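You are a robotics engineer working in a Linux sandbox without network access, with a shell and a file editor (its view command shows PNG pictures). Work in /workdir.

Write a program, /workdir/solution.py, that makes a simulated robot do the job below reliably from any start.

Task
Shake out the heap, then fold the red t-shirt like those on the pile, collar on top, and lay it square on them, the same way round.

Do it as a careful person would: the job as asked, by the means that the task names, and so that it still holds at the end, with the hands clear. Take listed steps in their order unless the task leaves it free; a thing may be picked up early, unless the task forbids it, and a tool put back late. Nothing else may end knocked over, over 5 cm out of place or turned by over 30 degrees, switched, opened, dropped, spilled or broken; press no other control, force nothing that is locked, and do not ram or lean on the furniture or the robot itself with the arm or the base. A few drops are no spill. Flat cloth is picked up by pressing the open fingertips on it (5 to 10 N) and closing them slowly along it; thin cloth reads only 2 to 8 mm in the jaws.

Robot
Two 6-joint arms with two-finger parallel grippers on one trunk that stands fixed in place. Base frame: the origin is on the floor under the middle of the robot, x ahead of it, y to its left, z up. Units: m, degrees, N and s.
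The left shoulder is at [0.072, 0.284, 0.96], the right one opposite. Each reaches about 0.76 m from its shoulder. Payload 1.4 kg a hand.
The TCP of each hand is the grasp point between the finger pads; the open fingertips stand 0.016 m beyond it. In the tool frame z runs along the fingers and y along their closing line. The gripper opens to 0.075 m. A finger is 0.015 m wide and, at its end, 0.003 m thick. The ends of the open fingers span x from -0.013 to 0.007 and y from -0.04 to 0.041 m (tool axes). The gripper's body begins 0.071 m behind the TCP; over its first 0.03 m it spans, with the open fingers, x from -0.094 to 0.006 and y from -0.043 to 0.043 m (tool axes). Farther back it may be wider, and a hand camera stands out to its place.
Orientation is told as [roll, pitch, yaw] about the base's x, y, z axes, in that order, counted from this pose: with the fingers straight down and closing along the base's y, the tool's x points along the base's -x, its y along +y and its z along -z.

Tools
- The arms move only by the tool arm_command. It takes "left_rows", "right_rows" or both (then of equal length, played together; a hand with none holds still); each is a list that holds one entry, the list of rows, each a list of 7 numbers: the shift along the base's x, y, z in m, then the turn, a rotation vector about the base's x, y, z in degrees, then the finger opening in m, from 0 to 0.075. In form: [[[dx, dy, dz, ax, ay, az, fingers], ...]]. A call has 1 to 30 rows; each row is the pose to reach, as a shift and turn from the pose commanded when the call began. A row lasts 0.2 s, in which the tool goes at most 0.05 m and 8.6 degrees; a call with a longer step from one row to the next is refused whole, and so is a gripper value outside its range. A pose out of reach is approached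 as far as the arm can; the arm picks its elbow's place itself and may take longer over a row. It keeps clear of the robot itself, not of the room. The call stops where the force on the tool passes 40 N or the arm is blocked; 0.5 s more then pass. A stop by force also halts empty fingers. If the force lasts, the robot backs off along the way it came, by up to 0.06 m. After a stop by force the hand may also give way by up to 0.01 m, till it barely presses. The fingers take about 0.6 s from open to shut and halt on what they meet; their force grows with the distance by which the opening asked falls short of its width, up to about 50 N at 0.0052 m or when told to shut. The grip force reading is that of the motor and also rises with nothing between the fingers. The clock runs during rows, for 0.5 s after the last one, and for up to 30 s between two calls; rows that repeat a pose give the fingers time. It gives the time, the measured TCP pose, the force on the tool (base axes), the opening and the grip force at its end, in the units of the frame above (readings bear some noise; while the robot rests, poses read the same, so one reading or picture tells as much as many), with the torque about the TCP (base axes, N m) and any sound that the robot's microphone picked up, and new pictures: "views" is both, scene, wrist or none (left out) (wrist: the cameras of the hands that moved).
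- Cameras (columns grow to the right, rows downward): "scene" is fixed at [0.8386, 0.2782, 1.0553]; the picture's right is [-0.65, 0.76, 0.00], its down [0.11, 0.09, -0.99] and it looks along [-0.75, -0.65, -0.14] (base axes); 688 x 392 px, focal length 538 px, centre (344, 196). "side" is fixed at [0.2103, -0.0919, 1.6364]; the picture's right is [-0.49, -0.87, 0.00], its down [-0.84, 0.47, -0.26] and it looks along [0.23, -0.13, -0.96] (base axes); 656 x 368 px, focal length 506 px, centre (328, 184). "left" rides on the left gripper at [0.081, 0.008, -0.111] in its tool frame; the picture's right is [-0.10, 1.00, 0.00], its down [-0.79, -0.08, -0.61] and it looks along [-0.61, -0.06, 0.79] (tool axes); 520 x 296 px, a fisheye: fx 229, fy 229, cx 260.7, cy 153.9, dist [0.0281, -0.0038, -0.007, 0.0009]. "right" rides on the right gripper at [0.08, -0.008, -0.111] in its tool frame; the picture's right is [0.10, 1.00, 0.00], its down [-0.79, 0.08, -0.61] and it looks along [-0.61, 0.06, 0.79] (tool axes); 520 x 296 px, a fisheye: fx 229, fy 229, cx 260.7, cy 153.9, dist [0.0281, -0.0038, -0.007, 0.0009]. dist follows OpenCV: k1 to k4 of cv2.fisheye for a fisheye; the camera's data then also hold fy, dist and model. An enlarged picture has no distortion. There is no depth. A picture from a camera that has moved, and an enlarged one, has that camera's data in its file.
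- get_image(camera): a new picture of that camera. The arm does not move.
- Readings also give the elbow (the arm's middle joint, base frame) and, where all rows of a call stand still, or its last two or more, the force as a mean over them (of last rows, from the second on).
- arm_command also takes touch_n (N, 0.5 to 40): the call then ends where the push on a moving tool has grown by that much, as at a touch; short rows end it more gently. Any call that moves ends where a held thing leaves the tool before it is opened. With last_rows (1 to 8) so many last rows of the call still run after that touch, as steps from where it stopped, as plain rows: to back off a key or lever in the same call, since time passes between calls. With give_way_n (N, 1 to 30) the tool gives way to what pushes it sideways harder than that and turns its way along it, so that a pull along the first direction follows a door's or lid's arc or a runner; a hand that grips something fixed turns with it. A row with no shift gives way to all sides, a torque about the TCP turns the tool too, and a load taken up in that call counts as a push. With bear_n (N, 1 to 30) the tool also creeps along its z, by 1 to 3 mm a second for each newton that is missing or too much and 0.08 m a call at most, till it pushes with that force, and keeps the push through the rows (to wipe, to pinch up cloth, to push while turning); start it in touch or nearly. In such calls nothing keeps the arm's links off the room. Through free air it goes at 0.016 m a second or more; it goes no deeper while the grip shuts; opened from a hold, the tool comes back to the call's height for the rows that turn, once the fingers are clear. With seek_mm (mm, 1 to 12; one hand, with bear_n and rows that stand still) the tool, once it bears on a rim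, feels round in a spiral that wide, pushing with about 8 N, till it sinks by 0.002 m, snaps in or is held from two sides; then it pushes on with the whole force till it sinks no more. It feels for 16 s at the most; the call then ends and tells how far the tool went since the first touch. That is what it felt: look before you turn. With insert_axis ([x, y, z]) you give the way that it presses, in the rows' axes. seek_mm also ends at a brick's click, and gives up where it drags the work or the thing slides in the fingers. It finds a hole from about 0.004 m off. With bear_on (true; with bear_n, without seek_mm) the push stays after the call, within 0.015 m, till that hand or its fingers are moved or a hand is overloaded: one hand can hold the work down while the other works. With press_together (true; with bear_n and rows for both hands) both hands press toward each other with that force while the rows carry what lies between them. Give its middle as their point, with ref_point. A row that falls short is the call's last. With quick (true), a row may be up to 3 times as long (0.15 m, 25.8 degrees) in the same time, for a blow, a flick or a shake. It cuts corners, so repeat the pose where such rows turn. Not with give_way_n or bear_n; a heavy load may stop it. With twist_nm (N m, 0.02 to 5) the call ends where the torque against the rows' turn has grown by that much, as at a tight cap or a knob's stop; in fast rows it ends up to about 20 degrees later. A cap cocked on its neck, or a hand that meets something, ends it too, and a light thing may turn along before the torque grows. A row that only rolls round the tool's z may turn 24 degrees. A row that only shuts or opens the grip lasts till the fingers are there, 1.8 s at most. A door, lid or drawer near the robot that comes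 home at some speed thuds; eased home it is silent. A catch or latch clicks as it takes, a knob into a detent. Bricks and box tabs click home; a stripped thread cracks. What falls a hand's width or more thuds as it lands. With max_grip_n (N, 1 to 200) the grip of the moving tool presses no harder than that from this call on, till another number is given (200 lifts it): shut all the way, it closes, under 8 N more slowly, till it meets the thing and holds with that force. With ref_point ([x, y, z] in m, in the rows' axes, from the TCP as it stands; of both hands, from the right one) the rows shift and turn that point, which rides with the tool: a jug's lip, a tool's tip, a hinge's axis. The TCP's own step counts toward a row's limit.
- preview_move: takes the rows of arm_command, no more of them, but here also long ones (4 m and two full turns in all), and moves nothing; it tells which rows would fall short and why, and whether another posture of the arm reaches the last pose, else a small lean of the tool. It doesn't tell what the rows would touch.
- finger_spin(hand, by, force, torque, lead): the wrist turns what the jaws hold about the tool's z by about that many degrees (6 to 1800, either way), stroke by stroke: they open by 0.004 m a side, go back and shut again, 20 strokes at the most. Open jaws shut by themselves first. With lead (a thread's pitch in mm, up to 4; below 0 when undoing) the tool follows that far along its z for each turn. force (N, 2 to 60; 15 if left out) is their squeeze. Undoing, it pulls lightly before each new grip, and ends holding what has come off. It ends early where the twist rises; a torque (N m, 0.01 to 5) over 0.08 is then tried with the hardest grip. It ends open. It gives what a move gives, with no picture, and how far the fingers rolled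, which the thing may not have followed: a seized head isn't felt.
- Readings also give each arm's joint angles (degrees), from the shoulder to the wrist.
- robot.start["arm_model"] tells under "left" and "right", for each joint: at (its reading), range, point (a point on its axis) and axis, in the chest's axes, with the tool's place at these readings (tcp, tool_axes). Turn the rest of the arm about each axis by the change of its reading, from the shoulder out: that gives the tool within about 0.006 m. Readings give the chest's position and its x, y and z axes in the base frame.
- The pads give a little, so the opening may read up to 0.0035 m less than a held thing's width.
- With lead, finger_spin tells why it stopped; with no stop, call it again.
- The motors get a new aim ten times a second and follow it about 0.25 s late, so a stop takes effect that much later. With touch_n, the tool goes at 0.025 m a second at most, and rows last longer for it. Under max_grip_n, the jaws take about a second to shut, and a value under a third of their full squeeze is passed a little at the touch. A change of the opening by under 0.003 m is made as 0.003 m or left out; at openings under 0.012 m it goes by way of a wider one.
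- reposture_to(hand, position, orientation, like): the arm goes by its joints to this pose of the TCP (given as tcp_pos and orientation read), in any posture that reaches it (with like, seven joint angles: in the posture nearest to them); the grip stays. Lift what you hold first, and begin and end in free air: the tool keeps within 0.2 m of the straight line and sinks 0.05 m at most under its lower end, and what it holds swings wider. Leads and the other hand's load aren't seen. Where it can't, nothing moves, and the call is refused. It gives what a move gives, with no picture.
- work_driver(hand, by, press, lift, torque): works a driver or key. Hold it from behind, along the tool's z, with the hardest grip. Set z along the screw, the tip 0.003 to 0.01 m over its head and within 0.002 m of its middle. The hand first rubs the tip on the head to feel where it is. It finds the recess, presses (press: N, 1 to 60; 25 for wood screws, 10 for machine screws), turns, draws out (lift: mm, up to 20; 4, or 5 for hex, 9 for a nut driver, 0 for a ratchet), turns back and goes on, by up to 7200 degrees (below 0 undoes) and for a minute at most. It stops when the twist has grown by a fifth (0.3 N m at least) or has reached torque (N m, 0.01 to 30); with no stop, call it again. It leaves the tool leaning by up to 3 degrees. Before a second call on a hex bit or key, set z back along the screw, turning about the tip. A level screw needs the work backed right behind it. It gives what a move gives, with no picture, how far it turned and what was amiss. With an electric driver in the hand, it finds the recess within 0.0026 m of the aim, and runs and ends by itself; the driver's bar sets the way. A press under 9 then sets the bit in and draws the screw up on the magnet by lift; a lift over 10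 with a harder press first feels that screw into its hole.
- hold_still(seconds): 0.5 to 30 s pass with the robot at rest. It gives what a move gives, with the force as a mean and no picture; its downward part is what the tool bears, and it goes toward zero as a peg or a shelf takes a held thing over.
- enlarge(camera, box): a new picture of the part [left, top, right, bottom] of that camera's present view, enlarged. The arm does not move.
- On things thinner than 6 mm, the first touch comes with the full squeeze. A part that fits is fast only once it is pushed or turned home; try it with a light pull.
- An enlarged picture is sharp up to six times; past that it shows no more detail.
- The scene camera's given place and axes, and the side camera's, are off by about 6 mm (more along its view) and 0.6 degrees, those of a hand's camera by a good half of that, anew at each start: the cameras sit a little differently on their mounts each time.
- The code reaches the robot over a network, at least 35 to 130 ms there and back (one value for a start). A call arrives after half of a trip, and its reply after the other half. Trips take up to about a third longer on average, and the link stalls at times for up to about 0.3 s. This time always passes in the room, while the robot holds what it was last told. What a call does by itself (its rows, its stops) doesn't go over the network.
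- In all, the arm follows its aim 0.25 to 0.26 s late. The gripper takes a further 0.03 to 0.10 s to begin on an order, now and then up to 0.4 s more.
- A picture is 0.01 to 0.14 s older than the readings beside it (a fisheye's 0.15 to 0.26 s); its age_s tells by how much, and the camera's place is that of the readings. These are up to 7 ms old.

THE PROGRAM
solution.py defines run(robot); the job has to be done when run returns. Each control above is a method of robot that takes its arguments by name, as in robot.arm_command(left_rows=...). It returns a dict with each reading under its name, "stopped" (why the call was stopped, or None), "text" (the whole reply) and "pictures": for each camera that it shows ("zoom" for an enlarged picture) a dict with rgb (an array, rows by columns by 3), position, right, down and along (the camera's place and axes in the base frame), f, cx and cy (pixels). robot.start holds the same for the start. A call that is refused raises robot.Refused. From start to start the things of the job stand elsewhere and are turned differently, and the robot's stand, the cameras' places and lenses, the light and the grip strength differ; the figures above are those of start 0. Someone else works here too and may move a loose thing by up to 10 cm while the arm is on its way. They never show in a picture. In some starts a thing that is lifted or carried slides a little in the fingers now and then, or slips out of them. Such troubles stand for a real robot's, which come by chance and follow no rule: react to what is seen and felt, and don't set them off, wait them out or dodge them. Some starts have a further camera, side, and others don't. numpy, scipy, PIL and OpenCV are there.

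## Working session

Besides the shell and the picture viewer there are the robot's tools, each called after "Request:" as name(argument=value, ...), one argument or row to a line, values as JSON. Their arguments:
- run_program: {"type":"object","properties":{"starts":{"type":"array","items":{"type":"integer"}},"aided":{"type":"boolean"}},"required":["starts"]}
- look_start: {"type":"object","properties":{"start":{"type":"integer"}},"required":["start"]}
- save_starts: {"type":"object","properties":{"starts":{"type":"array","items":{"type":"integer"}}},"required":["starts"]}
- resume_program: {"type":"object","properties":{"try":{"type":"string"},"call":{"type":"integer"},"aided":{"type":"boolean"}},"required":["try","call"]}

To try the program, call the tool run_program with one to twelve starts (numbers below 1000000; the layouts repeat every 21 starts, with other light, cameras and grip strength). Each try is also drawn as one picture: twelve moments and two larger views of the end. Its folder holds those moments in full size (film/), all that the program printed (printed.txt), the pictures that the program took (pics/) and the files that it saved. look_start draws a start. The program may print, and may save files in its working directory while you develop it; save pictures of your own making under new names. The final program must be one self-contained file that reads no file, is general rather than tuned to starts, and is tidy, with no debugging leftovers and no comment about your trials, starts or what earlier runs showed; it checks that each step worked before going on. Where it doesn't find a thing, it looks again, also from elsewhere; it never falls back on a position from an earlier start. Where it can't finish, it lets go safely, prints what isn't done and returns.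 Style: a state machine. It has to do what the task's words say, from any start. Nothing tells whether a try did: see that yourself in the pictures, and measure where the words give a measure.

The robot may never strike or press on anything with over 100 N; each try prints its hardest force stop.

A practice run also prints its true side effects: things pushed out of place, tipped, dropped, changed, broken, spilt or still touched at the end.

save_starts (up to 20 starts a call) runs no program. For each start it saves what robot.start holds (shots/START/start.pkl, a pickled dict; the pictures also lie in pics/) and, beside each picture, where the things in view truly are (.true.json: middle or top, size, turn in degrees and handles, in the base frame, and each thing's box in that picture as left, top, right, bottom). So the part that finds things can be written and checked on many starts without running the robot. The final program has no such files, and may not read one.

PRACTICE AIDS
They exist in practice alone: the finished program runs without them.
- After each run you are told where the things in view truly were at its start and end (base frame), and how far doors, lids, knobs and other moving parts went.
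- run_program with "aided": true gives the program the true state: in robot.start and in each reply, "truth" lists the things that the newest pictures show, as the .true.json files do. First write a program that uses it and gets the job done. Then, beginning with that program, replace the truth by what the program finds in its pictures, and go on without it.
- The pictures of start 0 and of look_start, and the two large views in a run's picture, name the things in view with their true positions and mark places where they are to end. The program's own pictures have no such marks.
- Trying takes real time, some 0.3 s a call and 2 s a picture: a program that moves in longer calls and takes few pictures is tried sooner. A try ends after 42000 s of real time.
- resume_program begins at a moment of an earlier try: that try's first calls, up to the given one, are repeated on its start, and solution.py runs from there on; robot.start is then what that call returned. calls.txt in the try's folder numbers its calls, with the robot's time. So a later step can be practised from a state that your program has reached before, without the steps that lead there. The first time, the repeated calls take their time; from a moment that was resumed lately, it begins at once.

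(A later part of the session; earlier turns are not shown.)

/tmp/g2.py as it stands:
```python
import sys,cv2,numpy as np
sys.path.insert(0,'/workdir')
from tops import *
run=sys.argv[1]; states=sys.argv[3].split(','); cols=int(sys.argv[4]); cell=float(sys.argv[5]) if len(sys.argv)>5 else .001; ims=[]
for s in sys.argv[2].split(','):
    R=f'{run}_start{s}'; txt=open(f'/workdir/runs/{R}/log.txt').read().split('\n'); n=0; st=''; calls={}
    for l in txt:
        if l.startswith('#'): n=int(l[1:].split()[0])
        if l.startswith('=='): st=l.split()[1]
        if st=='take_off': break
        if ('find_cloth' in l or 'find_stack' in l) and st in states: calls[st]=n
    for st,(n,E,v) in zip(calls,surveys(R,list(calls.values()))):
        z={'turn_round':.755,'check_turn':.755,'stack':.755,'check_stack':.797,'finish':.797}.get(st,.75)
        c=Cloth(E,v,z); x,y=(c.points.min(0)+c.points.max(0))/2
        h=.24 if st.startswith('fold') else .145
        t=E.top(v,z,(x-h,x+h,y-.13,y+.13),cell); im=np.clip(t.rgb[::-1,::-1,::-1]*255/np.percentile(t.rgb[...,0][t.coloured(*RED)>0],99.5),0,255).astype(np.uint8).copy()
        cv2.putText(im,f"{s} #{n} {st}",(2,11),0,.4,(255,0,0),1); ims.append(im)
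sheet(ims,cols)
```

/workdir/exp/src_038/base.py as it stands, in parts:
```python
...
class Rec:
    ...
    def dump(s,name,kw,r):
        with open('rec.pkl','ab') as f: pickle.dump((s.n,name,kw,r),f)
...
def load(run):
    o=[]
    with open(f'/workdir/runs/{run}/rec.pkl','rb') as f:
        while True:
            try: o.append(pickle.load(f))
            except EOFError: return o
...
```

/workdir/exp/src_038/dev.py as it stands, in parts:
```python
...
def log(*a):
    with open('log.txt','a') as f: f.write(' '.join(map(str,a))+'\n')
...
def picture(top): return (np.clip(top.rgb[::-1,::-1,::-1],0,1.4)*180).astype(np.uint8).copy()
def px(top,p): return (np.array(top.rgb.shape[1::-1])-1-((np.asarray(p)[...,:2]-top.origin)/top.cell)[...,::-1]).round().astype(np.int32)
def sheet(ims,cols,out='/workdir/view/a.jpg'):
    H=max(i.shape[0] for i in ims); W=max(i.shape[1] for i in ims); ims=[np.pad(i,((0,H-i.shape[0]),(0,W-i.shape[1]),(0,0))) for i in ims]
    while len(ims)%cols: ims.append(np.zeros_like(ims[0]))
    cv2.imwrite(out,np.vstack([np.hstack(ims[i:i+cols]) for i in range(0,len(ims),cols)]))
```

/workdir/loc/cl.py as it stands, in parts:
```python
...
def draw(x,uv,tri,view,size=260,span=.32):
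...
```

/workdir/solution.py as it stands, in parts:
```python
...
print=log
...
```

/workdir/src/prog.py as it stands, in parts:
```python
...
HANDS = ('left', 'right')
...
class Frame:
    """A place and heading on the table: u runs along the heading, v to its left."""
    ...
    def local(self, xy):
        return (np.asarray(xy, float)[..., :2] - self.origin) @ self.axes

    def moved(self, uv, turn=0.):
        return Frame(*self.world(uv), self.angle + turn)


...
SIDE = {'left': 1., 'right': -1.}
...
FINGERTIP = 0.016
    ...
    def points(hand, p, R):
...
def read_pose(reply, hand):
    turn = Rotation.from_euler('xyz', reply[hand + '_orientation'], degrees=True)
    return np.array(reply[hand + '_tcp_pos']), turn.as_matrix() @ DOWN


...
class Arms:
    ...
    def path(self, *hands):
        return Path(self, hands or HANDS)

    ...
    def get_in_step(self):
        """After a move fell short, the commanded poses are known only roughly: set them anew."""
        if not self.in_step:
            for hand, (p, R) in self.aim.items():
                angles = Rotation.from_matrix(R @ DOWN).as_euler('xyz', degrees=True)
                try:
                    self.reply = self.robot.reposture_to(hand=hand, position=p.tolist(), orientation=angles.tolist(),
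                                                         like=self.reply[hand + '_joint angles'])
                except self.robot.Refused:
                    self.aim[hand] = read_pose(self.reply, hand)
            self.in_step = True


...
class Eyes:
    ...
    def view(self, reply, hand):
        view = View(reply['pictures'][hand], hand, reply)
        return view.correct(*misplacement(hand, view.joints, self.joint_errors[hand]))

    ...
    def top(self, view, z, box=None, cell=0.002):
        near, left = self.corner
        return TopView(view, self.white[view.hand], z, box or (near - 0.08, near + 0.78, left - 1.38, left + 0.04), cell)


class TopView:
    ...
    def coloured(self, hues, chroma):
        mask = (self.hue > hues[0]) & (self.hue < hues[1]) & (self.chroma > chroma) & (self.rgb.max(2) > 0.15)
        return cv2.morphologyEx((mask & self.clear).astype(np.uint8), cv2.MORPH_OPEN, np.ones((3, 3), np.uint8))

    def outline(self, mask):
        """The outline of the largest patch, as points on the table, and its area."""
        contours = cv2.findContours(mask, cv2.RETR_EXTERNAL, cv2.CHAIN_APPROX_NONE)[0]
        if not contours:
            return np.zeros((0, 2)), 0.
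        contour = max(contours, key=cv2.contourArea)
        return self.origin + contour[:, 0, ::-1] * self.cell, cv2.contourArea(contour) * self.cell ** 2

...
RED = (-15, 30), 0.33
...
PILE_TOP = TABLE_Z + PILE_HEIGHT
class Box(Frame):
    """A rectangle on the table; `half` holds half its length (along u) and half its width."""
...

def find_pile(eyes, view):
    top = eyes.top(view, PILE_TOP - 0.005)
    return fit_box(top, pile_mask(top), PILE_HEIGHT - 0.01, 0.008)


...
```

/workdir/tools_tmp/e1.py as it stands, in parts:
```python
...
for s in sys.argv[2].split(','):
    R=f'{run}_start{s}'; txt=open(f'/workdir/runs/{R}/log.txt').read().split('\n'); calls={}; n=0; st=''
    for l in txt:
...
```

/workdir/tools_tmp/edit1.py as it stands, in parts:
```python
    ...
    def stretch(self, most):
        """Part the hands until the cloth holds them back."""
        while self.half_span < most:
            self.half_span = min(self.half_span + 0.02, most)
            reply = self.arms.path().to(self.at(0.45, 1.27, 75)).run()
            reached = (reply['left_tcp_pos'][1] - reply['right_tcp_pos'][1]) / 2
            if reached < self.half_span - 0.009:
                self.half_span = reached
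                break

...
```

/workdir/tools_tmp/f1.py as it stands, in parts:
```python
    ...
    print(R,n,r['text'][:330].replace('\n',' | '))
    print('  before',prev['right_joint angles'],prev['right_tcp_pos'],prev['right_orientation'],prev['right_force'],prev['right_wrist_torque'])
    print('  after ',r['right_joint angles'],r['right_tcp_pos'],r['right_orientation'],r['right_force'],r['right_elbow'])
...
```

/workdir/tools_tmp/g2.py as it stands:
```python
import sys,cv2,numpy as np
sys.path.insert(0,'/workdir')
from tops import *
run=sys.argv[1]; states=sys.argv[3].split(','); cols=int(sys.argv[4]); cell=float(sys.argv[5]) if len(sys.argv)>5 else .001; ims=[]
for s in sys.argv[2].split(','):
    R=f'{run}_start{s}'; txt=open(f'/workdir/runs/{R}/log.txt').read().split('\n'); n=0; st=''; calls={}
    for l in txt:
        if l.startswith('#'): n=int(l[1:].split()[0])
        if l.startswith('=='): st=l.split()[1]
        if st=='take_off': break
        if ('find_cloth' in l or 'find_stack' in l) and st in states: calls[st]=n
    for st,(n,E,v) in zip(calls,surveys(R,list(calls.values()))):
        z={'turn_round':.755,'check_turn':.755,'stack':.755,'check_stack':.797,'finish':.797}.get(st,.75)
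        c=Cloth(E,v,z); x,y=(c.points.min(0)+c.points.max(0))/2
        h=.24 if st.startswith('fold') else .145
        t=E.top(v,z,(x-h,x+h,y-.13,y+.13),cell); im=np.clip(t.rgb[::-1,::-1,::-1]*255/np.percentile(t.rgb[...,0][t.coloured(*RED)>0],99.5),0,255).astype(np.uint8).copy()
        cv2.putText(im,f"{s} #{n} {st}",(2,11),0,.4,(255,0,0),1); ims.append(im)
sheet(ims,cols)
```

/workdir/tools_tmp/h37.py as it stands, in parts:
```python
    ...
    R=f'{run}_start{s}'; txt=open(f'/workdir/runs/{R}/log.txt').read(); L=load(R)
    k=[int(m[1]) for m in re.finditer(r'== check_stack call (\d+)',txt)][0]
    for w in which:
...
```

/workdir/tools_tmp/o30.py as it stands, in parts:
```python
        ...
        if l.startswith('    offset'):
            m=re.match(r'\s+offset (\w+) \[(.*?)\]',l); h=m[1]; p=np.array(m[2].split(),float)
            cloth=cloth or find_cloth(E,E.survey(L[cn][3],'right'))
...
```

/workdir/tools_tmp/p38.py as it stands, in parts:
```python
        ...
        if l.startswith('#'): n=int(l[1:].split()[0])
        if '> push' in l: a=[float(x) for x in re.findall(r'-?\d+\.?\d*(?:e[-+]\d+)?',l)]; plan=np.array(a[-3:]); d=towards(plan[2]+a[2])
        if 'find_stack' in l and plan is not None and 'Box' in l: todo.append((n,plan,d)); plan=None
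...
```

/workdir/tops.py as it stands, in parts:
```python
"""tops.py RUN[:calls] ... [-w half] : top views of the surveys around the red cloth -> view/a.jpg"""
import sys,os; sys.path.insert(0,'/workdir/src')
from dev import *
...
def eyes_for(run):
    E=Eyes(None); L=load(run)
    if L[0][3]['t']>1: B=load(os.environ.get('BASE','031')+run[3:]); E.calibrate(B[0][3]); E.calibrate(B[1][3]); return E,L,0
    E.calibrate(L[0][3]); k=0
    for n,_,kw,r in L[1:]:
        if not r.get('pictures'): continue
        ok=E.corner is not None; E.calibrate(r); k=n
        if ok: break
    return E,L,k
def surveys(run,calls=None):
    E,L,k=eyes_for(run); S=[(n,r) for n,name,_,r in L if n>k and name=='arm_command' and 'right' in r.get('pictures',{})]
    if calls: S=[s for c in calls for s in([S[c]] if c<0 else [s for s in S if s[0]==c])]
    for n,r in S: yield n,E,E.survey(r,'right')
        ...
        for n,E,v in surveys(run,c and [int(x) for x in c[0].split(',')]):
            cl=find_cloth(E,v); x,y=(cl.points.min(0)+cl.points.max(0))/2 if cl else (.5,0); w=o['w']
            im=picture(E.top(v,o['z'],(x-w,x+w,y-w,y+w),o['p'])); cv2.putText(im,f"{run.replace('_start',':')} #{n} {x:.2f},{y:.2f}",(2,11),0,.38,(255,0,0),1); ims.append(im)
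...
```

```bash
cd /workdir && awk '/> lay_on_pile/{f=1} /== check_stack/{f=0} f' runs/038_start246/log.txt | cut -c1-220; cat > /tmp/h39.py <<'EOF'
"""h39.py RUN N,N which cams cols [size]: peek pictures of lay_on_pile; which = offsets from the last hover call (0 hover,1 press,2 pinch,3 check,4 hang,5 laid,6 end)"""
import sys,cv2,numpy as np,re
sys.path.insert(0,'/workdir')
from tops import *
run,which,cam,cols=sys.argv[1],[int(w) for w in sys.argv[3].split(',')],sys.argv[4].split(','),int(sys.argv[5]); ims=[]; size=int(sys.argv[6]) if len(sys.argv)>6 else 300
for s in sys.argv[2].split(','):
    R=f'{run}_start{s}'; L=load(R); n=0; chk=None
    for l in open(f'/workdir/runs/{R}/log.txt'):
        if l.startswith('#'): n=int(l[1:].split()[0])
        if 'behind left' in l: chk=n
        if l.startswith('== check_stack'): last=n; break
    for c in cam:
      for w in which:
        n=chk-3+w if w<5 else last-6+w; r=L[n][3]
        if c not in r['pictures']: continue
        P=r['pictures'][c]; im=P['rgb'][...,::-1].copy()
        if c in('scene','side'):
            m=(np.array(r['left_tcp_pos'])+r['right_tcp_pos'])/2-[0,0,{4:.11,6:.1}.get(w,0)]-([.06,0,0] if w in(5,6) else 0)
            d=m-P['position']; z=d@P['along']; u,v=int(P['cx']+P['f']*(d@P['right'])/z),int(P['cy']+P['f']*(d@P['down'])/z); h=int(P['f']*.17/z)
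            im=np.pad(im,((400,400),(400,400),(0,0)))[400+v-h:400+v+h,400+u-h:400+u+h]; im=cv2.resize(im,(size,size),interpolation=cv2.INTER_CUBIC)
        else: im=cv2.resize(im[10:250,70:450],None,fx=size/380,fy=size/380,interpolation=cv2.INTER_CUBIC)
        im=(255*np.clip(im/np.percentile(im,96),0,1)**.8).astype(np.uint8)
        cv2.putText(im,f"{s} #{n} {c}",(2,11),0,.4,(255,0,0),1); ims.append(im)
sheet(ims,cols)
EOF
python3 /tmp/h39.py 038 246,225,254 0,1,2,3,5 left,right 5 320
```

```text
  > lay_on_pile . . Box([   0.477    0.017 -179.488] [0.205 0.179]) Box([ 0.419 -0.22   7.851] [0.202 0.166])
#67 t241.9 11s | l [0.396 0.087 0.812] F[-1  1  1] w59.5 g0 | r [ 0.388 -0.057  0.814] F[-2 -2  0] w59.7 g0 
    offset left [0.393 0.076 0.746] [-0.01 -0.  ]
    offset right [ 0.394 -0.052  0.746] [-0.002  0.   ]
#68 t244.3 38s | l [0.391 0.084 0.76 ] F[0 2 6] w59.5 g0 | r [ 0.392 -0.052  0.764] F[-1 -1  8] w59.7 g0 
#69 t249.1 183s | l [0.384 0.086 0.775] F[-1  1 -2] w5.4 g10 | r [ 0.386 -0.057  0.775] F[ 0  0 -1] w7.1 g19 
#70 t250.7 69s | l [0.425 0.091 0.825] F[-1 -1 -2] w5.4 g10 | r [ 0.431 -0.058  0.833] F[-1 -1 -1] w7.1 g19 
    behind left Frame([0.371 0.012 0.512]) red 0.00 seen 1.00 False
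    behind right Frame([0.371 0.012 0.512]) red 0.00 seen 1.00 False
    lay_on length 0.205 hanging 0.156 aside -0.004 {'left': array([-0.01, -0.  ]), 'right': array([-0.002,  0.   ])}
#71 t254.5 171s | l [ 0.276 -0.161  1.016] F[-2  4 -1] w5.4 g10 | r [ 0.306 -0.315  1.017] F[ 3 -1  1] w7.0 g18 
#72 t258.9 245s | l [ 0.455 -0.142  0.824] F[-4  3  0] w5.4 g10 | r [ 0.482 -0.291  0.825] F[-3  0  2] w7.0 g18 
#73 t261.9 110s | l [ 0.512 -0.011  0.937] F[ 7 -4  0] w29.6 g0 | r [ 0.536 -0.282  0.903] F[4 1 0] w29.9 g0 
```

View /workdir/view/a.jpg

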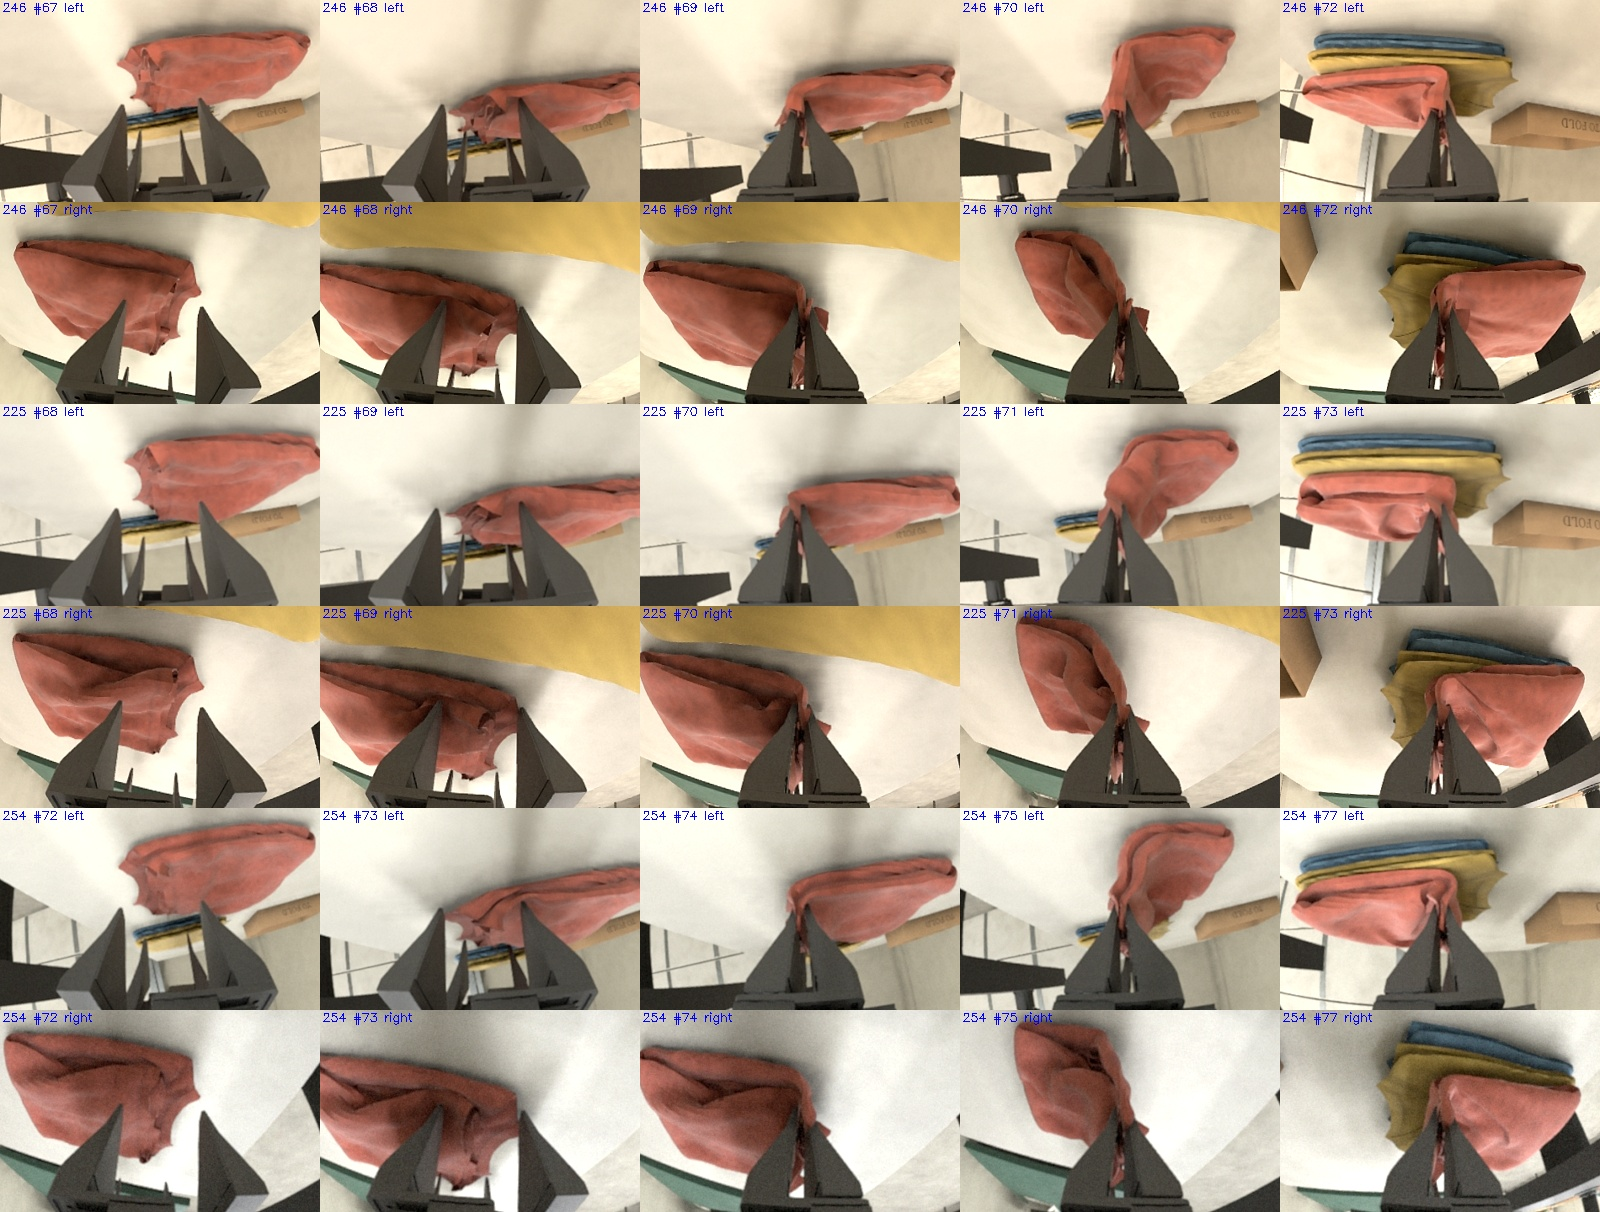

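```bash
cd /workdir && cat > /tmp/h40.py <<'EOF'
"""h40.py RUN N,N cols: hanging shirt redrawn in the vertical plane through both hands"""
import sys,cv2,numpy as np,re
sys.path.insert(0,'/workdir')
from tops import *
run=sys.argv[1]; ims=[]
for s in sys.argv[2].split(','):
    R=f'{run}_start{s}'; L=load(R); n=0; E,_,_=eyes_for(R)
    for l in open(f'/workdir/runs/{R}/log.txt'):
        if l.startswith('#'): n=int(l[1:].split()[0])
        if 'behind left' in l: chk=n
        if l.startswith('== check_stack'): break
    r=L[chk+1][3]
    for h in HANDS:
        im=r['pictures'][h]['rgb'][...,::-1][0:230,130:390]; im=(255*np.clip(im/np.percentile(im,96),0,1)**.8).astype(np.uint8).copy()
        cv2.putText(im,f"{s} {h}",(2,11),0,.4,(255,0,0),1); ims.append(im)
    P=r['pictures']['scene']; im=P['rgb'][...,::-1]; m=(np.array(r['left_tcp_pos'])+r['right_tcp_pos'])/2-[0,0,.1]
    d=m-P['position']; z=d@P['along']; u,v=int(P['cx']+P['f']*(d@P['right'])/z),int(P['cy']+P['f']*(d@P['down'])/z); h=int(P['f']*.16/z)
    im=np.pad(im,((400,400),(400,400),(0,0)))[400+v-h:400+v+h,400+u-h:400+u+h]; im=cv2.resize(im,(230,230),interpolation=cv2.INTER_CUBIC); ims.append((255*np.clip(im/max(np.percentile(im,96),1),0,1)**.8).astype(np.uint8))
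sheet(ims,int(sys.argv[3]))
EOF
python3 /tmp/h40.py 038 246,225,254,234,233,232,240,239,224,245 6
```

```text
(no output)
```

View /workdir/view/a.jpg

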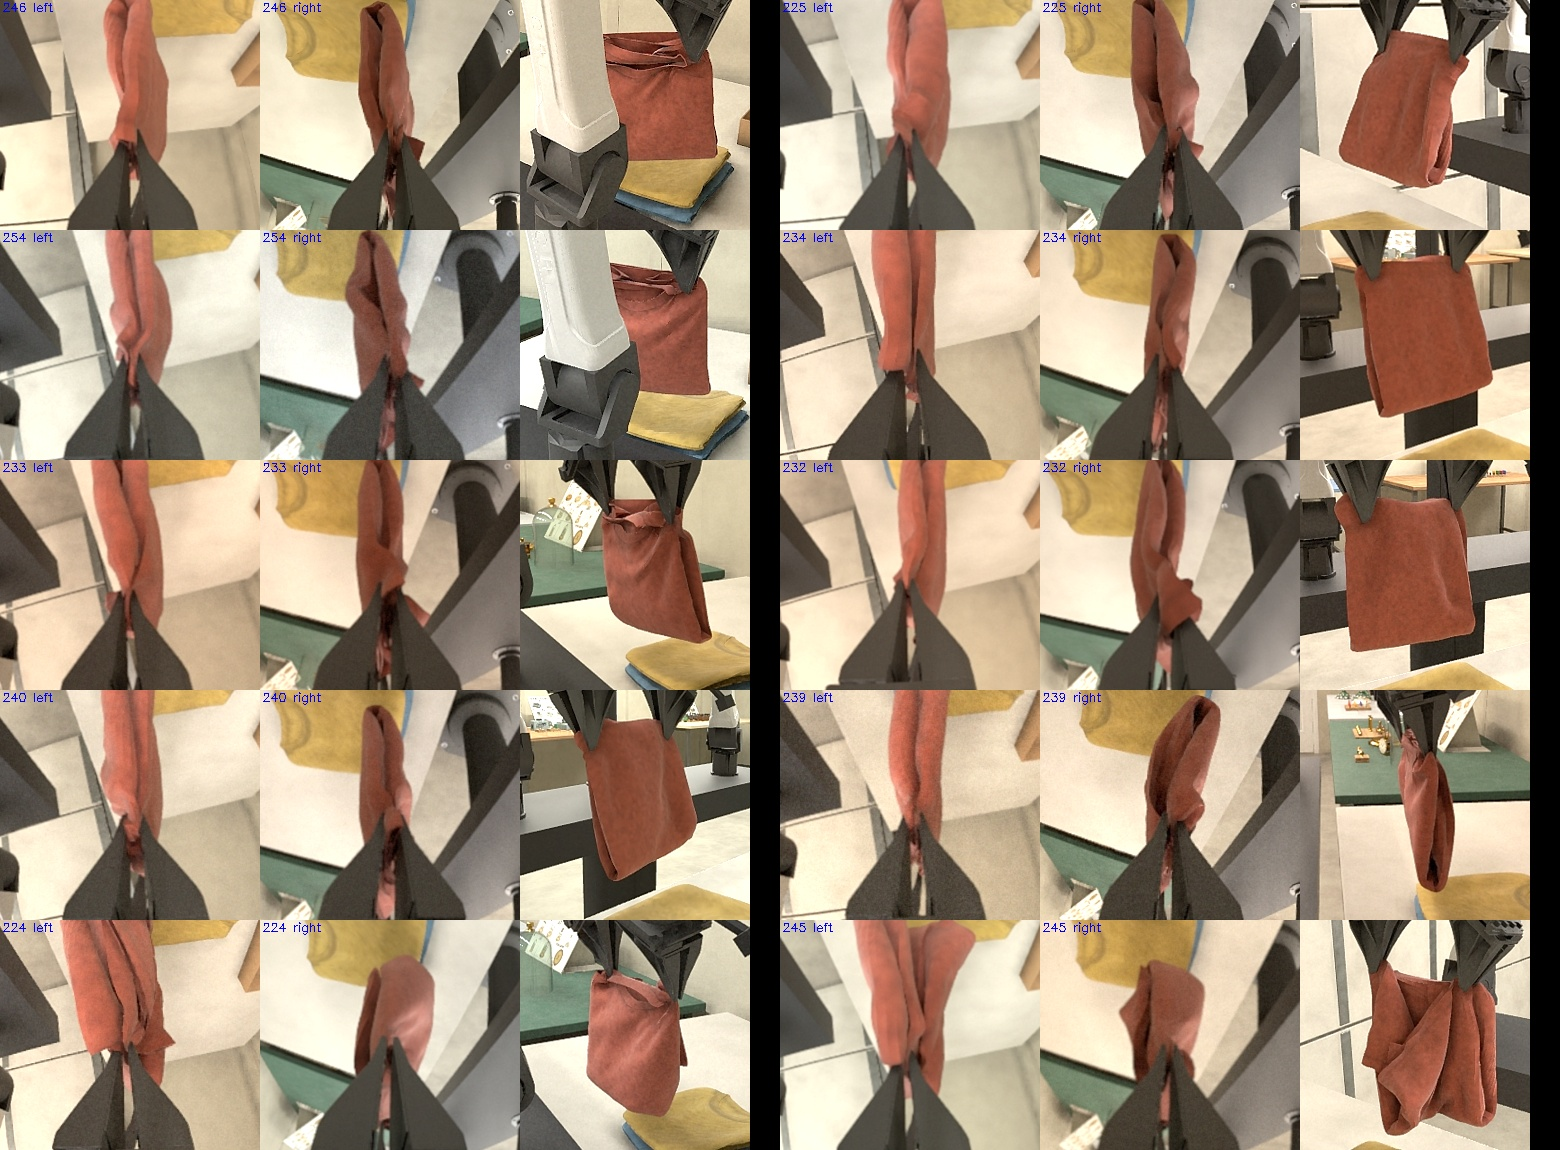

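```bash
cd /workdir && cat > /tmp/h41.py <<'EOF'
"""h41.py RUN N,N cols: laid pose, top views from both wrists with the surveyed pile"""
import sys,cv2,numpy as np,re
sys.path.insert(0,'/workdir')
from tops import *
num=lambda l:[float(x) for x in re.findall(r'-?\d+\.?\d*(?:e[-+]\d+)?',l)]
run=sys.argv[1]; ims=[]
for s in sys.argv[2].split(','):
    R=f'{run}_start{s}'; L=load(R); n=0
    for l in open(f'/workdir/runs/{R}/log.txt'):
        if l.startswith('#'): n=int(l[1:].split()[0])
        if 'find_pile' in l: look=n
        if '> lay_on_pile' in l: a=num(l.split('Box')[-1]); pile=Box(*a[:3],np.array(a[3:5])/2)
        if l.startswith('== check_stack'): break
    r=L[n-1][3]; (_,E,v),=surveys(R,[look]); t=E.top(v,PILE_TOP-.005); ol=t.outline(t.coloured((65,130),.25))[0]; x,y=pile.origin
    for h in HANDS:
        V=E.view(r,h); t=E.top(V,PILE_TOP-.005,(x-.16,x+.15,y-.13,y+.13),.0011); im=picture(t); cv2.polylines(im,[px(t,ol)],True,(255,0,0),1)
        p,Rr=read_pose(r,h); q=p+FINGERTIP*Rr[:,2]+V.shift; cv2.circle(im,tuple(px(t,q)),3,(0,255,0),-1)
        cv2.putText(im,f"{s} {h}",(2,11),0,.4,(255,0,0),1); ims.append(im)
sheet(ims,int(sys.argv[3]))
EOF
python3 /tmp/h41.py 038 246,225,254,234,233,232,240,239,241,243,224,245 6
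```

```text
(no output)
```

View /workdir/view/a.jpg

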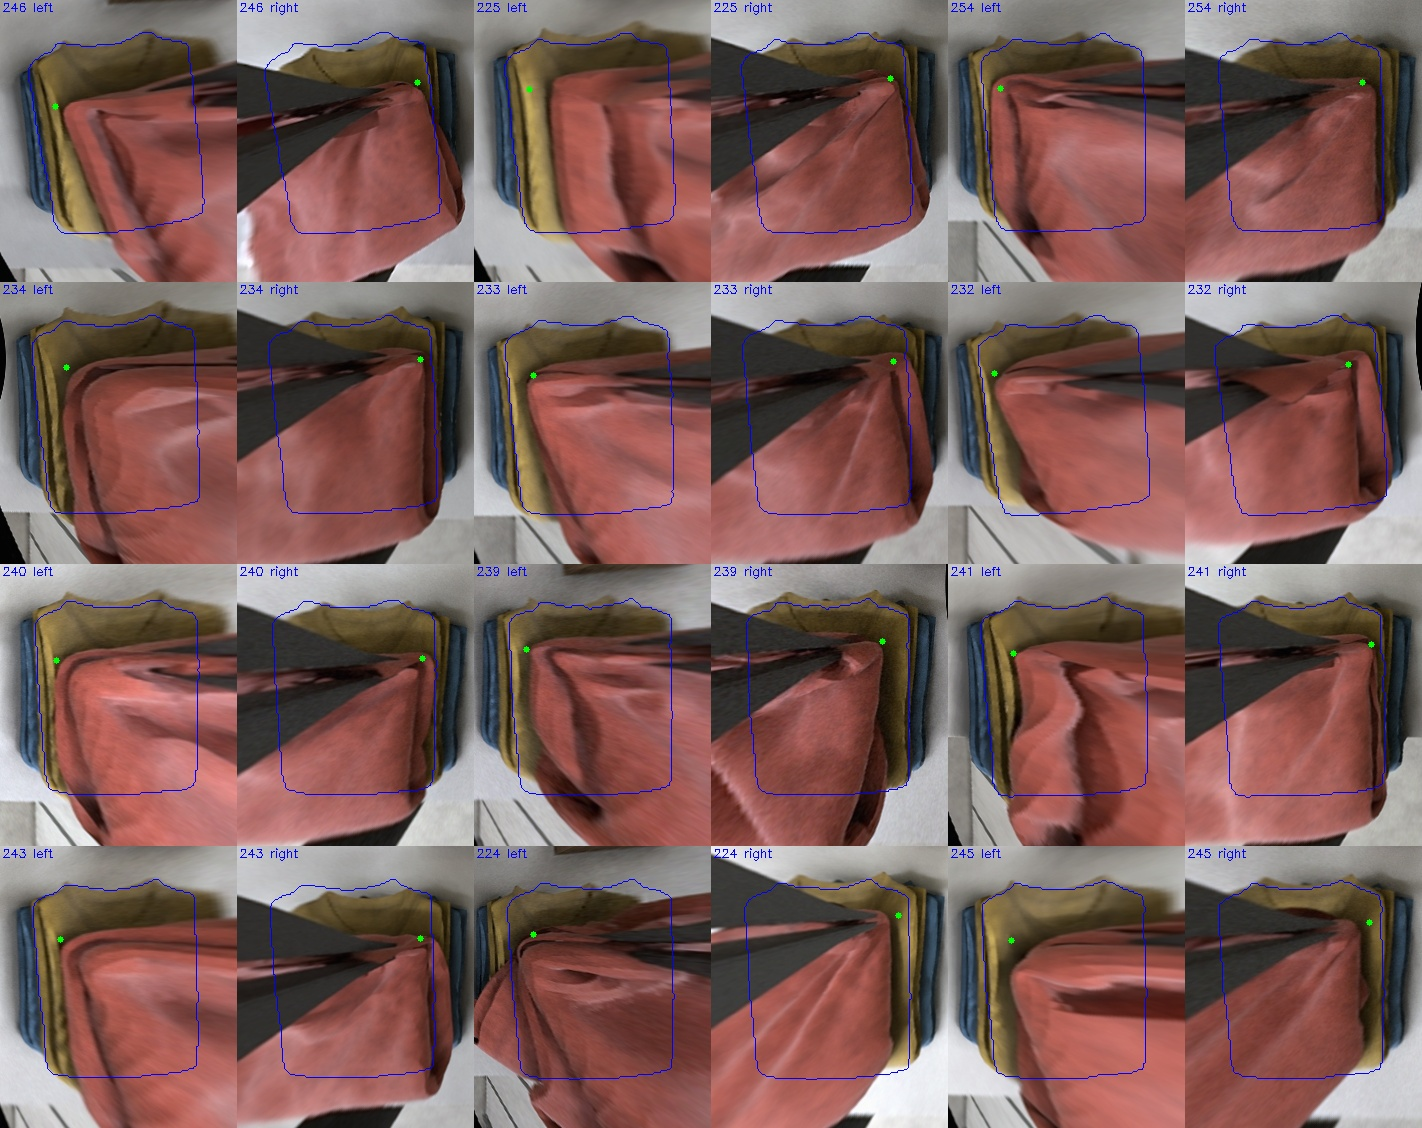

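```bash
cd /workdir && cat > /tmp/h42.py <<'EOF'
"""h42.py RUN N,N: collar-tip offsets at the pinch and at the pile"""
import sys,cv2,numpy as np,re
sys.path.insert(0,'/workdir')
from tops import *
num=lambda l:[float(x) for x in re.findall(r'-?\d+\.?\d*(?:e[-+]\d+)?',l)]
run=sys.argv[1]; ims=[]; rows=[]
OBS=dict(zip('224 225 232 233 234 239 240 241 243 245 246 254'.split(),[(-3,2),(10,6),(20,2),(5,4),(3,2),(0,0),(5,-4),(6,-1),(1,0),(-11,4),(-6,12),(7,-2)]))
def tip(E,V,z,frame,side,mask,draw=None):
    x,y=frame.origin; t=E.top(V,z,(x-.09,x+.09,y-.11,y+.11),.001); P=t.points[mask(t)>0]; u,v=frame.local(P).T
    k=(abs(side*v-.052)<.035)&(abs(u)<.05); i=np.argsort(u[k])[-6:]; q=P[k][i].mean(0)
    if draw is not None: im=picture(t); cv2.circle(im,tuple(px(t,q)),2,(255,0,0),-1); cv2.putText(im,s,(2,11),0,.4,(255,0,0),1); draw.append(im)
    return frame.local(q)
for s in sys.argv[2].split(','):
    R=f'{run}_start{s}'; L=load(R); n=0; used={}
    for l in open(f'/workdir/runs/{R}/log.txt'):
        if l.startswith('#'): n=int(l[1:].split()[0])
        if 'find_pile' in l: look=n
        if 'find_cloth' in l: look2=n
        if 'offset left' in l: hover=n
        m=re.match(r'\s+offset (\w+)',l)
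        if m: used[m[1]]=num(l)[3]
        if 'behind left' in l: end=Frame(*num(l)[:3])
        if '> lay_on_pile' in l: a=num(l.split('Box')[-1]); pile=Box(*a[:3],np.array(a[3:5])/2)
        if l.startswith('== check_stack'): break
    (_,E,v),(_,_,v2)=surveys(R,[look,look2]); red=lambda t:t.coloured(*RED); yel=lambda t:t.coloured((65,130),.25); o={}
    out=end.moved([0,0],180); far=pile.moved([pile.half[0],0])
    for h in HANDS:
        a=-(tip(E,E.view(L[hover][3],h),.744,out,-SIDE[h],red,ims)-tip(E,v2,.744,out,-SIDE[h],red))[0]
        b=(tip(E,E.view(L[n-1][3],h),PILE_TOP-.005,far,SIDE[h],yel)-tip(E,v,PILE_TOP-.005,far,SIDE[h],yel))[0]
        o[h]=1000*np.array([used[h],a,b])
    e={h:2*o[h][0]-o[h][1]-o[h][2] for h in HANDS}; rows.append([*o['left'],*o['right'],*OBS.get(s,(0,0))])
    print(s,'left used/pinch/pile',o['left'].round(),'right',o['right'].round(),'pred off %.0f turn %.1f'%((e['left']+e['right'])/2,np.degrees((e['right']-e['left'])/140)),'obs',OBS.get(s))
sheet(ims,8); pickle.dump(np.array(rows),open('/tmp/h42.pkl','wb'))
EOF
python3 /tmp/h42.py 038 246,225,254,234,233,232,240,239,241,243,224,245
```

```text
246 left used/pinch/pile [-10.  -3.  -2.] right [-2.  2. -9.] pred off -6 turn 7.1 obs (-6, 12)
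225 left used/pinch/pile [-1.  1.  8.] right [ 4. -1. -2.] pred off -0 turn 9.0 obs (10, 6)
254 left used/pinch/pile [ 3. -1.  1.] right [ 0.  2. -4.] pred off 4 turn -1.6 obs (7, -2)
234 left used/pinch/pile [ 5. -0. 12.] right [4. 3. 6.] pred off -1 turn 0.3 obs (3, 2)
233 left used/pinch/pile [-4. -9. -5.] right [ 2.  7. -2.] pred off 2 turn -3.1 obs (5, 4)
232 left used/pinch/pile [6. 4. 1.] right [ 2.  2. -2.] pred off 5 turn -1.6 obs (20, 2)
240 left used/pinch/pile [ 2. -3.  8.] right [ 0.  5. -5.] pred off -1 turn -0.2 obs (5, -4)
239 left used/pinch/pile [ 8.  4. -3.] right [6. 3. 8.] pred off 8 turn -5.8 obs (0, 0)
241 left used/pinch/pile [-0. -7.  1.] right [ 2. -0.  3.] pred off 4 turn -2.0 obs (6, -1)
243 left used/pinch/pile [ -4. -10.  -1.] right [-10.  -4. -11.] pred off -1 turn -3.2 obs (1, 0)
224 left used/pinch/pile [ 3. -2. -5.] right [10.  5.  6.] pred off 11 turn -1.5 obs (-3, 2)
245 left used/pinch/pile [-4. -9.  1.] right [6. 1. 4.] pred off 3 turn 2.6 obs (-11, 4)
```

View /workdir/view/a.jpg

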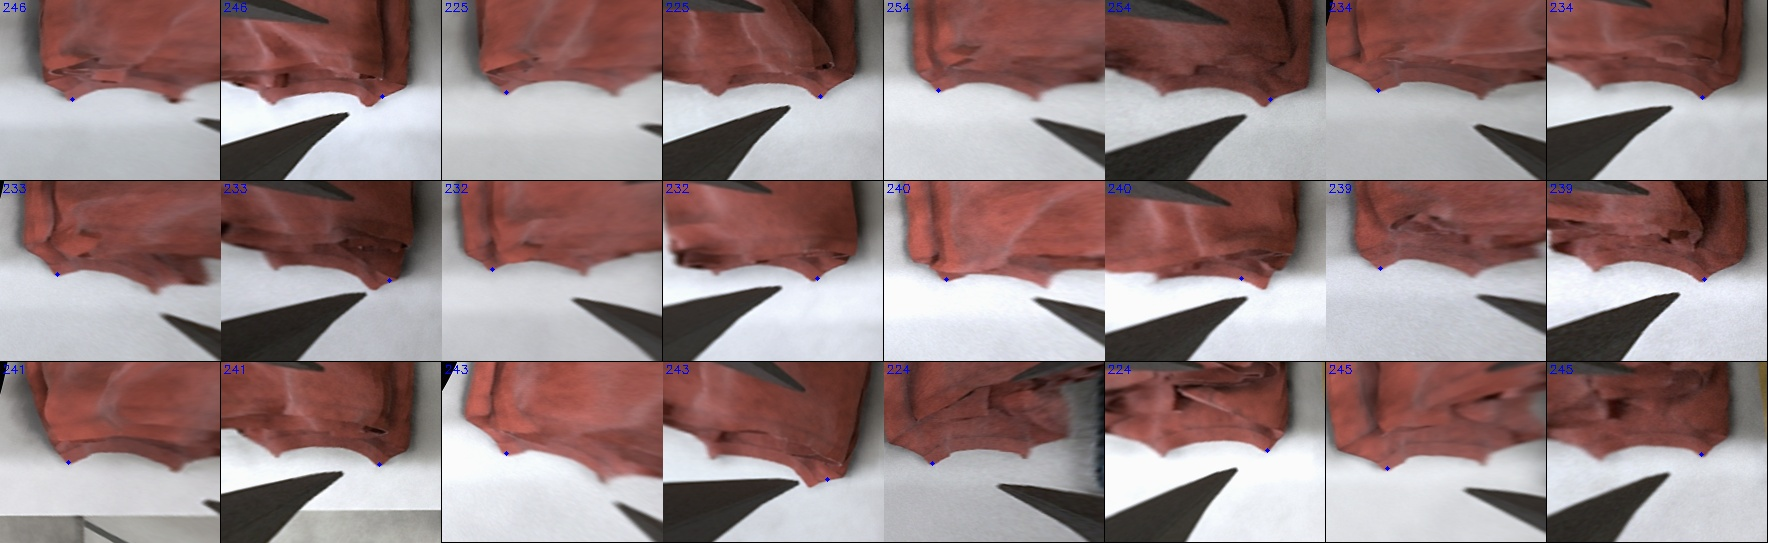

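```bash
cd /workdir && python3 - <<'EOF'
import pickle,numpy as np
D=pickle.load(open('/tmp/h42.pkl','rb')); np.set_printoptions(precision=2,suppress=True)
for name,rows in(('all',slice(None)),('no hem miss',slice(0,10))):
    d=D[rows]; U,A,B=(d[:,3+i]-d[:,i] for i in range(3)); y=d[:,7]; one=np.ones(len(d))
    for nm,X in(('U',[U]),('UA',[U,A]),('UB',[U,B]),('UAB',[U,A,B]),('ul ur',[d[:,0],d[:,3]])):
        X=np.column_stack(X+[one]); b=np.linalg.lstsq(X,y,rcond=None)[0]; print(name,nm,b,'rms %.1f'%(y-X@b).std(),'raw %.1f'%y.std())
EOF
for s in 224 245 239; do awk '/== fold_left/{f=1} /== check_turn/{f=0} f' runs/038_start$s/log.txt | awk '/== fold_in_half/{f=1} /== turn_round/{f=0} f' | cut -c1-200; done; python3 /tmp/g2.py 038 224,245,239,241 fold_left,fold_right,fold_in_half,turn_round 8 0.0014
```

```text
all U [0.52 1.21] rms 3.0 raw 4.0
all UA [ 0.64 -0.29  2.43] rms 2.7 raw 4.0
all UB [ 0.6  -0.15  0.85] rms 2.8 raw 4.0
all UAB [ 0.72 -0.29 -0.15  2.08] rms 2.5 raw 4.0
all ul ur [-0.67  0.35  1.6 ] rms 2.7 raw 4.0
no hem miss U [0.74 1.68] rms 2.8 raw 4.3
no hem miss UA [ 0.84 -0.27  2.83] rms 2.5 raw 4.3
no hem miss UB [ 0.75 -0.08  1.41] rms 2.8 raw 4.3
no hem miss UAB [ 0.85 -0.27 -0.08  2.56] rms 2.4 raw 4.3
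no hem miss ul ur [-0.8   0.57  1.84] rms 2.7 raw 4.3
== fold_in_half call 53 t 167 min 38
#54 t171.9 14s | l [0.382 0.346 1.211] F[-1 -1 -2] w0.0 g44 | r [ 0.381 -0.07   1.342] F[2 1 1] w0.0 g45 
    find_cloth . . -> area 0.070 len 0.428 hem 0.00
    body Frame([ 0.305 -0.013  1.017]) half 0.081 neck [ 0.412 -0.002] sleeves [0.081, 0.1] 
    widths 1 [0.082, 0.083, 0.084, 0.082, 0.079, 0.078]
    widths -1 [0.08, 0.085, 0.094, 0.095, 0.096, 0.099]
  > fold_hem_to_collar . . Frame([ 0.305 -0.013  0.862]) 0.190
#55 t176.0 12s | l [0.314 0.053 0.809] F[-1  2  1] w45.5 g0 | r [ 0.32  -0.086  0.804] F[1 0 2] w45.5 g0 
    offset left [0.317 0.053 0.742] [-0.002  0.   ]
    offset right [ 0.319 -0.075  0.742] [0.007 0.001]
#56 t178.4 41s | l [0.324 0.043 0.768] F[-1  2  8] w45.2 g0 | r [ 0.333 -0.079  0.758] F[-2 -2  6] w45.2 g0 
#57 t181.3 98s | l [0.316 0.049 0.774] F[ 1 -1 -2] w4.4 g16 | r [ 0.328 -0.083  0.767] F[ 2  1 -1] w4.7 g58 
#58 t187.7 212s | l [0.531 0.148 0.889] F[ 7 -2  0] w30.4 g0 | r [ 0.534 -0.167  0.89 ] F[8 0 1] w30.4 g0 
== fold_in_half call 47 t 165 min 43
#48 t169.8 15s | l [0.383 0.346 1.21 ] F[2 0 0] w0.0 g39 | r [ 0.375 -0.064  1.341] F[ 0  0 -1] w0.0 g44 
    find_cloth . . -> area 0.071 len 0.428 hem 0.00
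    body Frame([ 0.295 -0.008  0.11 ]) half 0.081 neck [ 0.413 -0.   ] sleeves [0.083, 0.099] 
    widths 1 [0.081, 0.081, 0.083, 0.083, 0.083, 0.083]
    widths -1 [0.079, 0.087, 0.093, 0.095, 0.097, 0.099]
  > fold_hem_to_collar . . Frame([ 0.295 -0.008  0.083]) 0.194
#49 t173.9 12s | l [0.305 0.061 0.811] F[-1  1  1] w45.5 g0 | r [ 0.31 -0.08  0.81] F[-1 -1  2] w45.2 g0 
    offset left [0.308 0.057 0.742] [-0.006  0.   ]
    offset right [ 0.308 -0.071  0.742] [0.004 0.   ]
#50 t176.4 38s | l [0.311 0.048 0.768] F[-2  1  7] w45.2 g0 | r [ 0.321 -0.074  0.758] F[-1 -1  6] w45.2 g0 
#51 t184.0 247s | l [0.305 0.054 0.774] F[ 2 -1 -2] w4.0 g58 | r [ 0.313 -0.079  0.768] F[ 2  1 -2] w5.9 g6 
#52 t190.5 216s | l [0.531 0.148 0.888] F[ 8 -2  1] w30.0 g0 | r [ 0.535 -0.159  0.886] F[7 1 0] w30.4 g0 
== fold_in_half call 47 t 152 min 38
#48 t156.8 15s | l [0.378 0.351 1.206] F[ 1  0 -2] w0.0 g45 | r [ 0.376 -0.058  1.332] F[ 1  0 -2] w0.0 g41 
    find_cloth . . -> area 0.068 len 0.428 hem 0.00
    body Frame([0.294 0.005 0.709]) half 0.080 neck [ 0.411 -0.013] sleeves [0.082, 0.089] 
    widths 1 [0.081, 0.086, 0.089, 0.089, 0.091, 0.092]
    widths -1 [0.078, 0.077, 0.077, 0.078, 0.079, 0.079]
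  > fold_hem_to_collar . . Frame([ 0.294  0.005 -1.04 ]) 0.198
#49 t160.8 11s | l [0.306 0.074 0.81 ] F[-1  2  1] w45.1 g0 | r [ 0.302 -0.077  0.804] F[-3 -2  1] w44.4 g0 
    offset left [0.308 0.067 0.742] [ 0.004 -0.   ]
    offset right [ 0.306 -0.061  0.742] [0.002 0.   ]
#50 t163.2 36s | l [0.32  0.065 0.762] F[-2  2  7] w45.1 g0 | r [ 0.31  -0.072  0.753] F[-1 -3  7] w44.8 g1 
#51 t171.0 249s | l [0.312 0.069 0.771] F[ 1 -1 -3] w2.8 g59 | r [ 0.307 -0.075  0.764] F[ 0  2 -3] w3.8 g14 
#52 t177.5 206s | l [0.536 0.162 0.894] F[ 6 -1  1] w29.7 g0 | r [ 0.531 -0.164  0.881] F[6 2 0] w29.7 g0 
```

View /workdir/view/a.jpg

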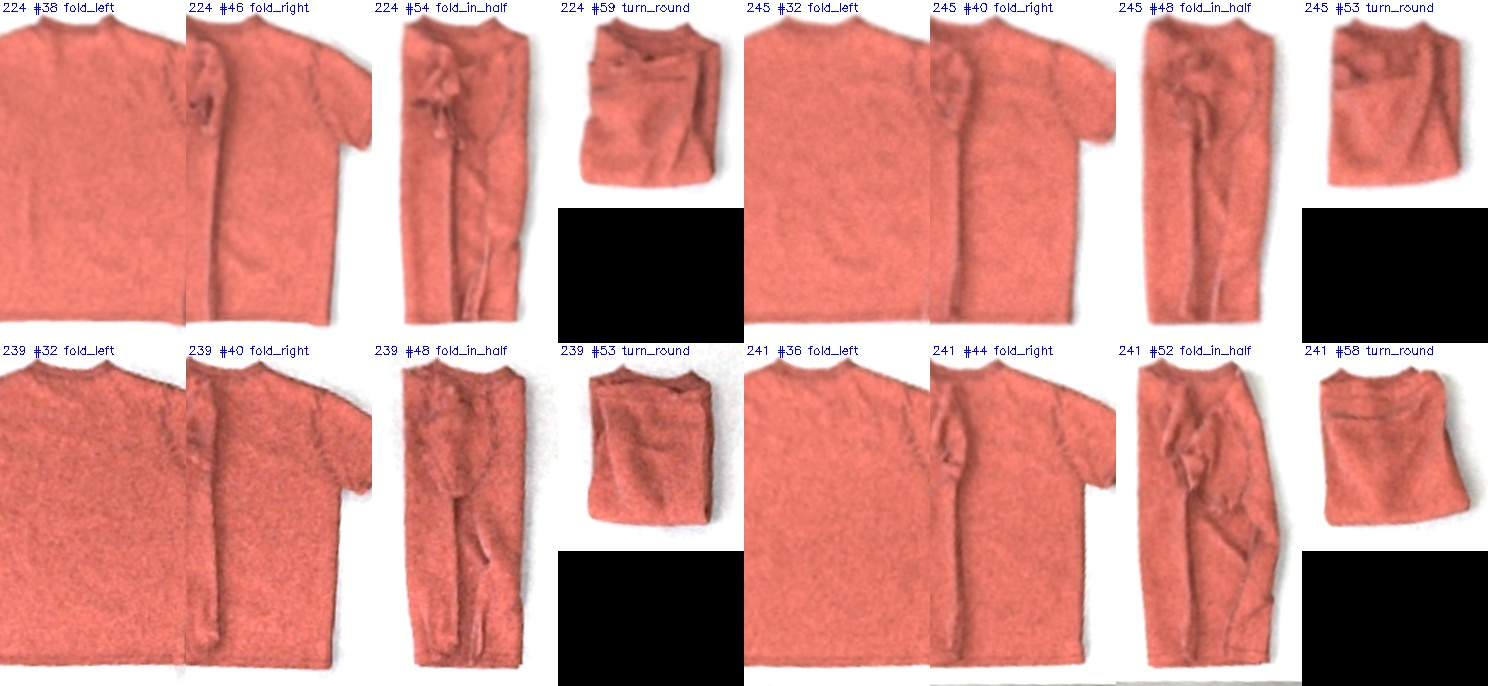

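```bash
cd /workdir && cat > /tmp/h43.py <<'EOF'
"""h43.py RUN N,N cols cam: the stack at check_stack/after the lay"""
import sys,cv2,numpy as np,re
sys.path.insert(0,'/workdir')
from tops import *
num=lambda l:[float(x) for x in re.findall(r'-?\d+\.?\d*(?:e[-+]\d+)?',l)]
run=sys.argv[1]; ims=[]; size=int(sys.argv[5]) if len(sys.argv)>5 else 330
for s in sys.argv[2].split(','):
    R=f'{run}_start{s}'; L=load(R); n=0
    for l in open(f'/workdir/runs/{R}/log.txt'):
        if l.startswith('#'): n=int(l[1:].split()[0])
        if '> lay_on_pile' in l: a=num(l.split('Box')[-1])
        if l.startswith('== check_stack'): break
    for c in sys.argv[4].split(','):
        r=L[n][3]
        if c=='zoom': im=L[n+2][3]['pictures']['zoom']['rgb'][...,::-1]; im=cv2.resize(im,None,fx=size/max(im.shape),fy=size/max(im.shape),interpolation=cv2.INTER_AREA)
        elif c in HANDS: im=cv2.resize(r['pictures'][c]['rgb'][0:200,100:420,::-1],None,fx=size/320,fy=size/320,interpolation=cv2.INTER_CUBIC)
        else:
            P=r['pictures'][c]; im=P['rgb'][...,::-1]; d=np.array([a[0],a[1],.79])-P['position']; z=d@P['along']; u,v=int(P['cx']+P['f']*(d@P['right'])/z),int(P['cy']+P['f']*(d@P['down'])/z); h=int(P['f']*.16/z)
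            im=np.pad(im,((400,400),(400,400),(0,0)))[400+v-h*2//3:400+v+h*2//3,400+u-h:400+u+h]; im=cv2.resize(im,(size,size*2//3),interpolation=cv2.INTER_CUBIC)
        im=(255*np.clip(im/max(np.percentile(im,96),1),0,1)**.8).astype(np.uint8); cv2.putText(im,s,(2,11),0,.4,(255,0,0),1); ims.append(im)
sheet(ims,int(sys.argv[3]))
EOF
python3 /tmp/h43.py 038 225,232,233,234,239,240,241,243,246,254 4 scene,right 380
```

```text
(no output)
```

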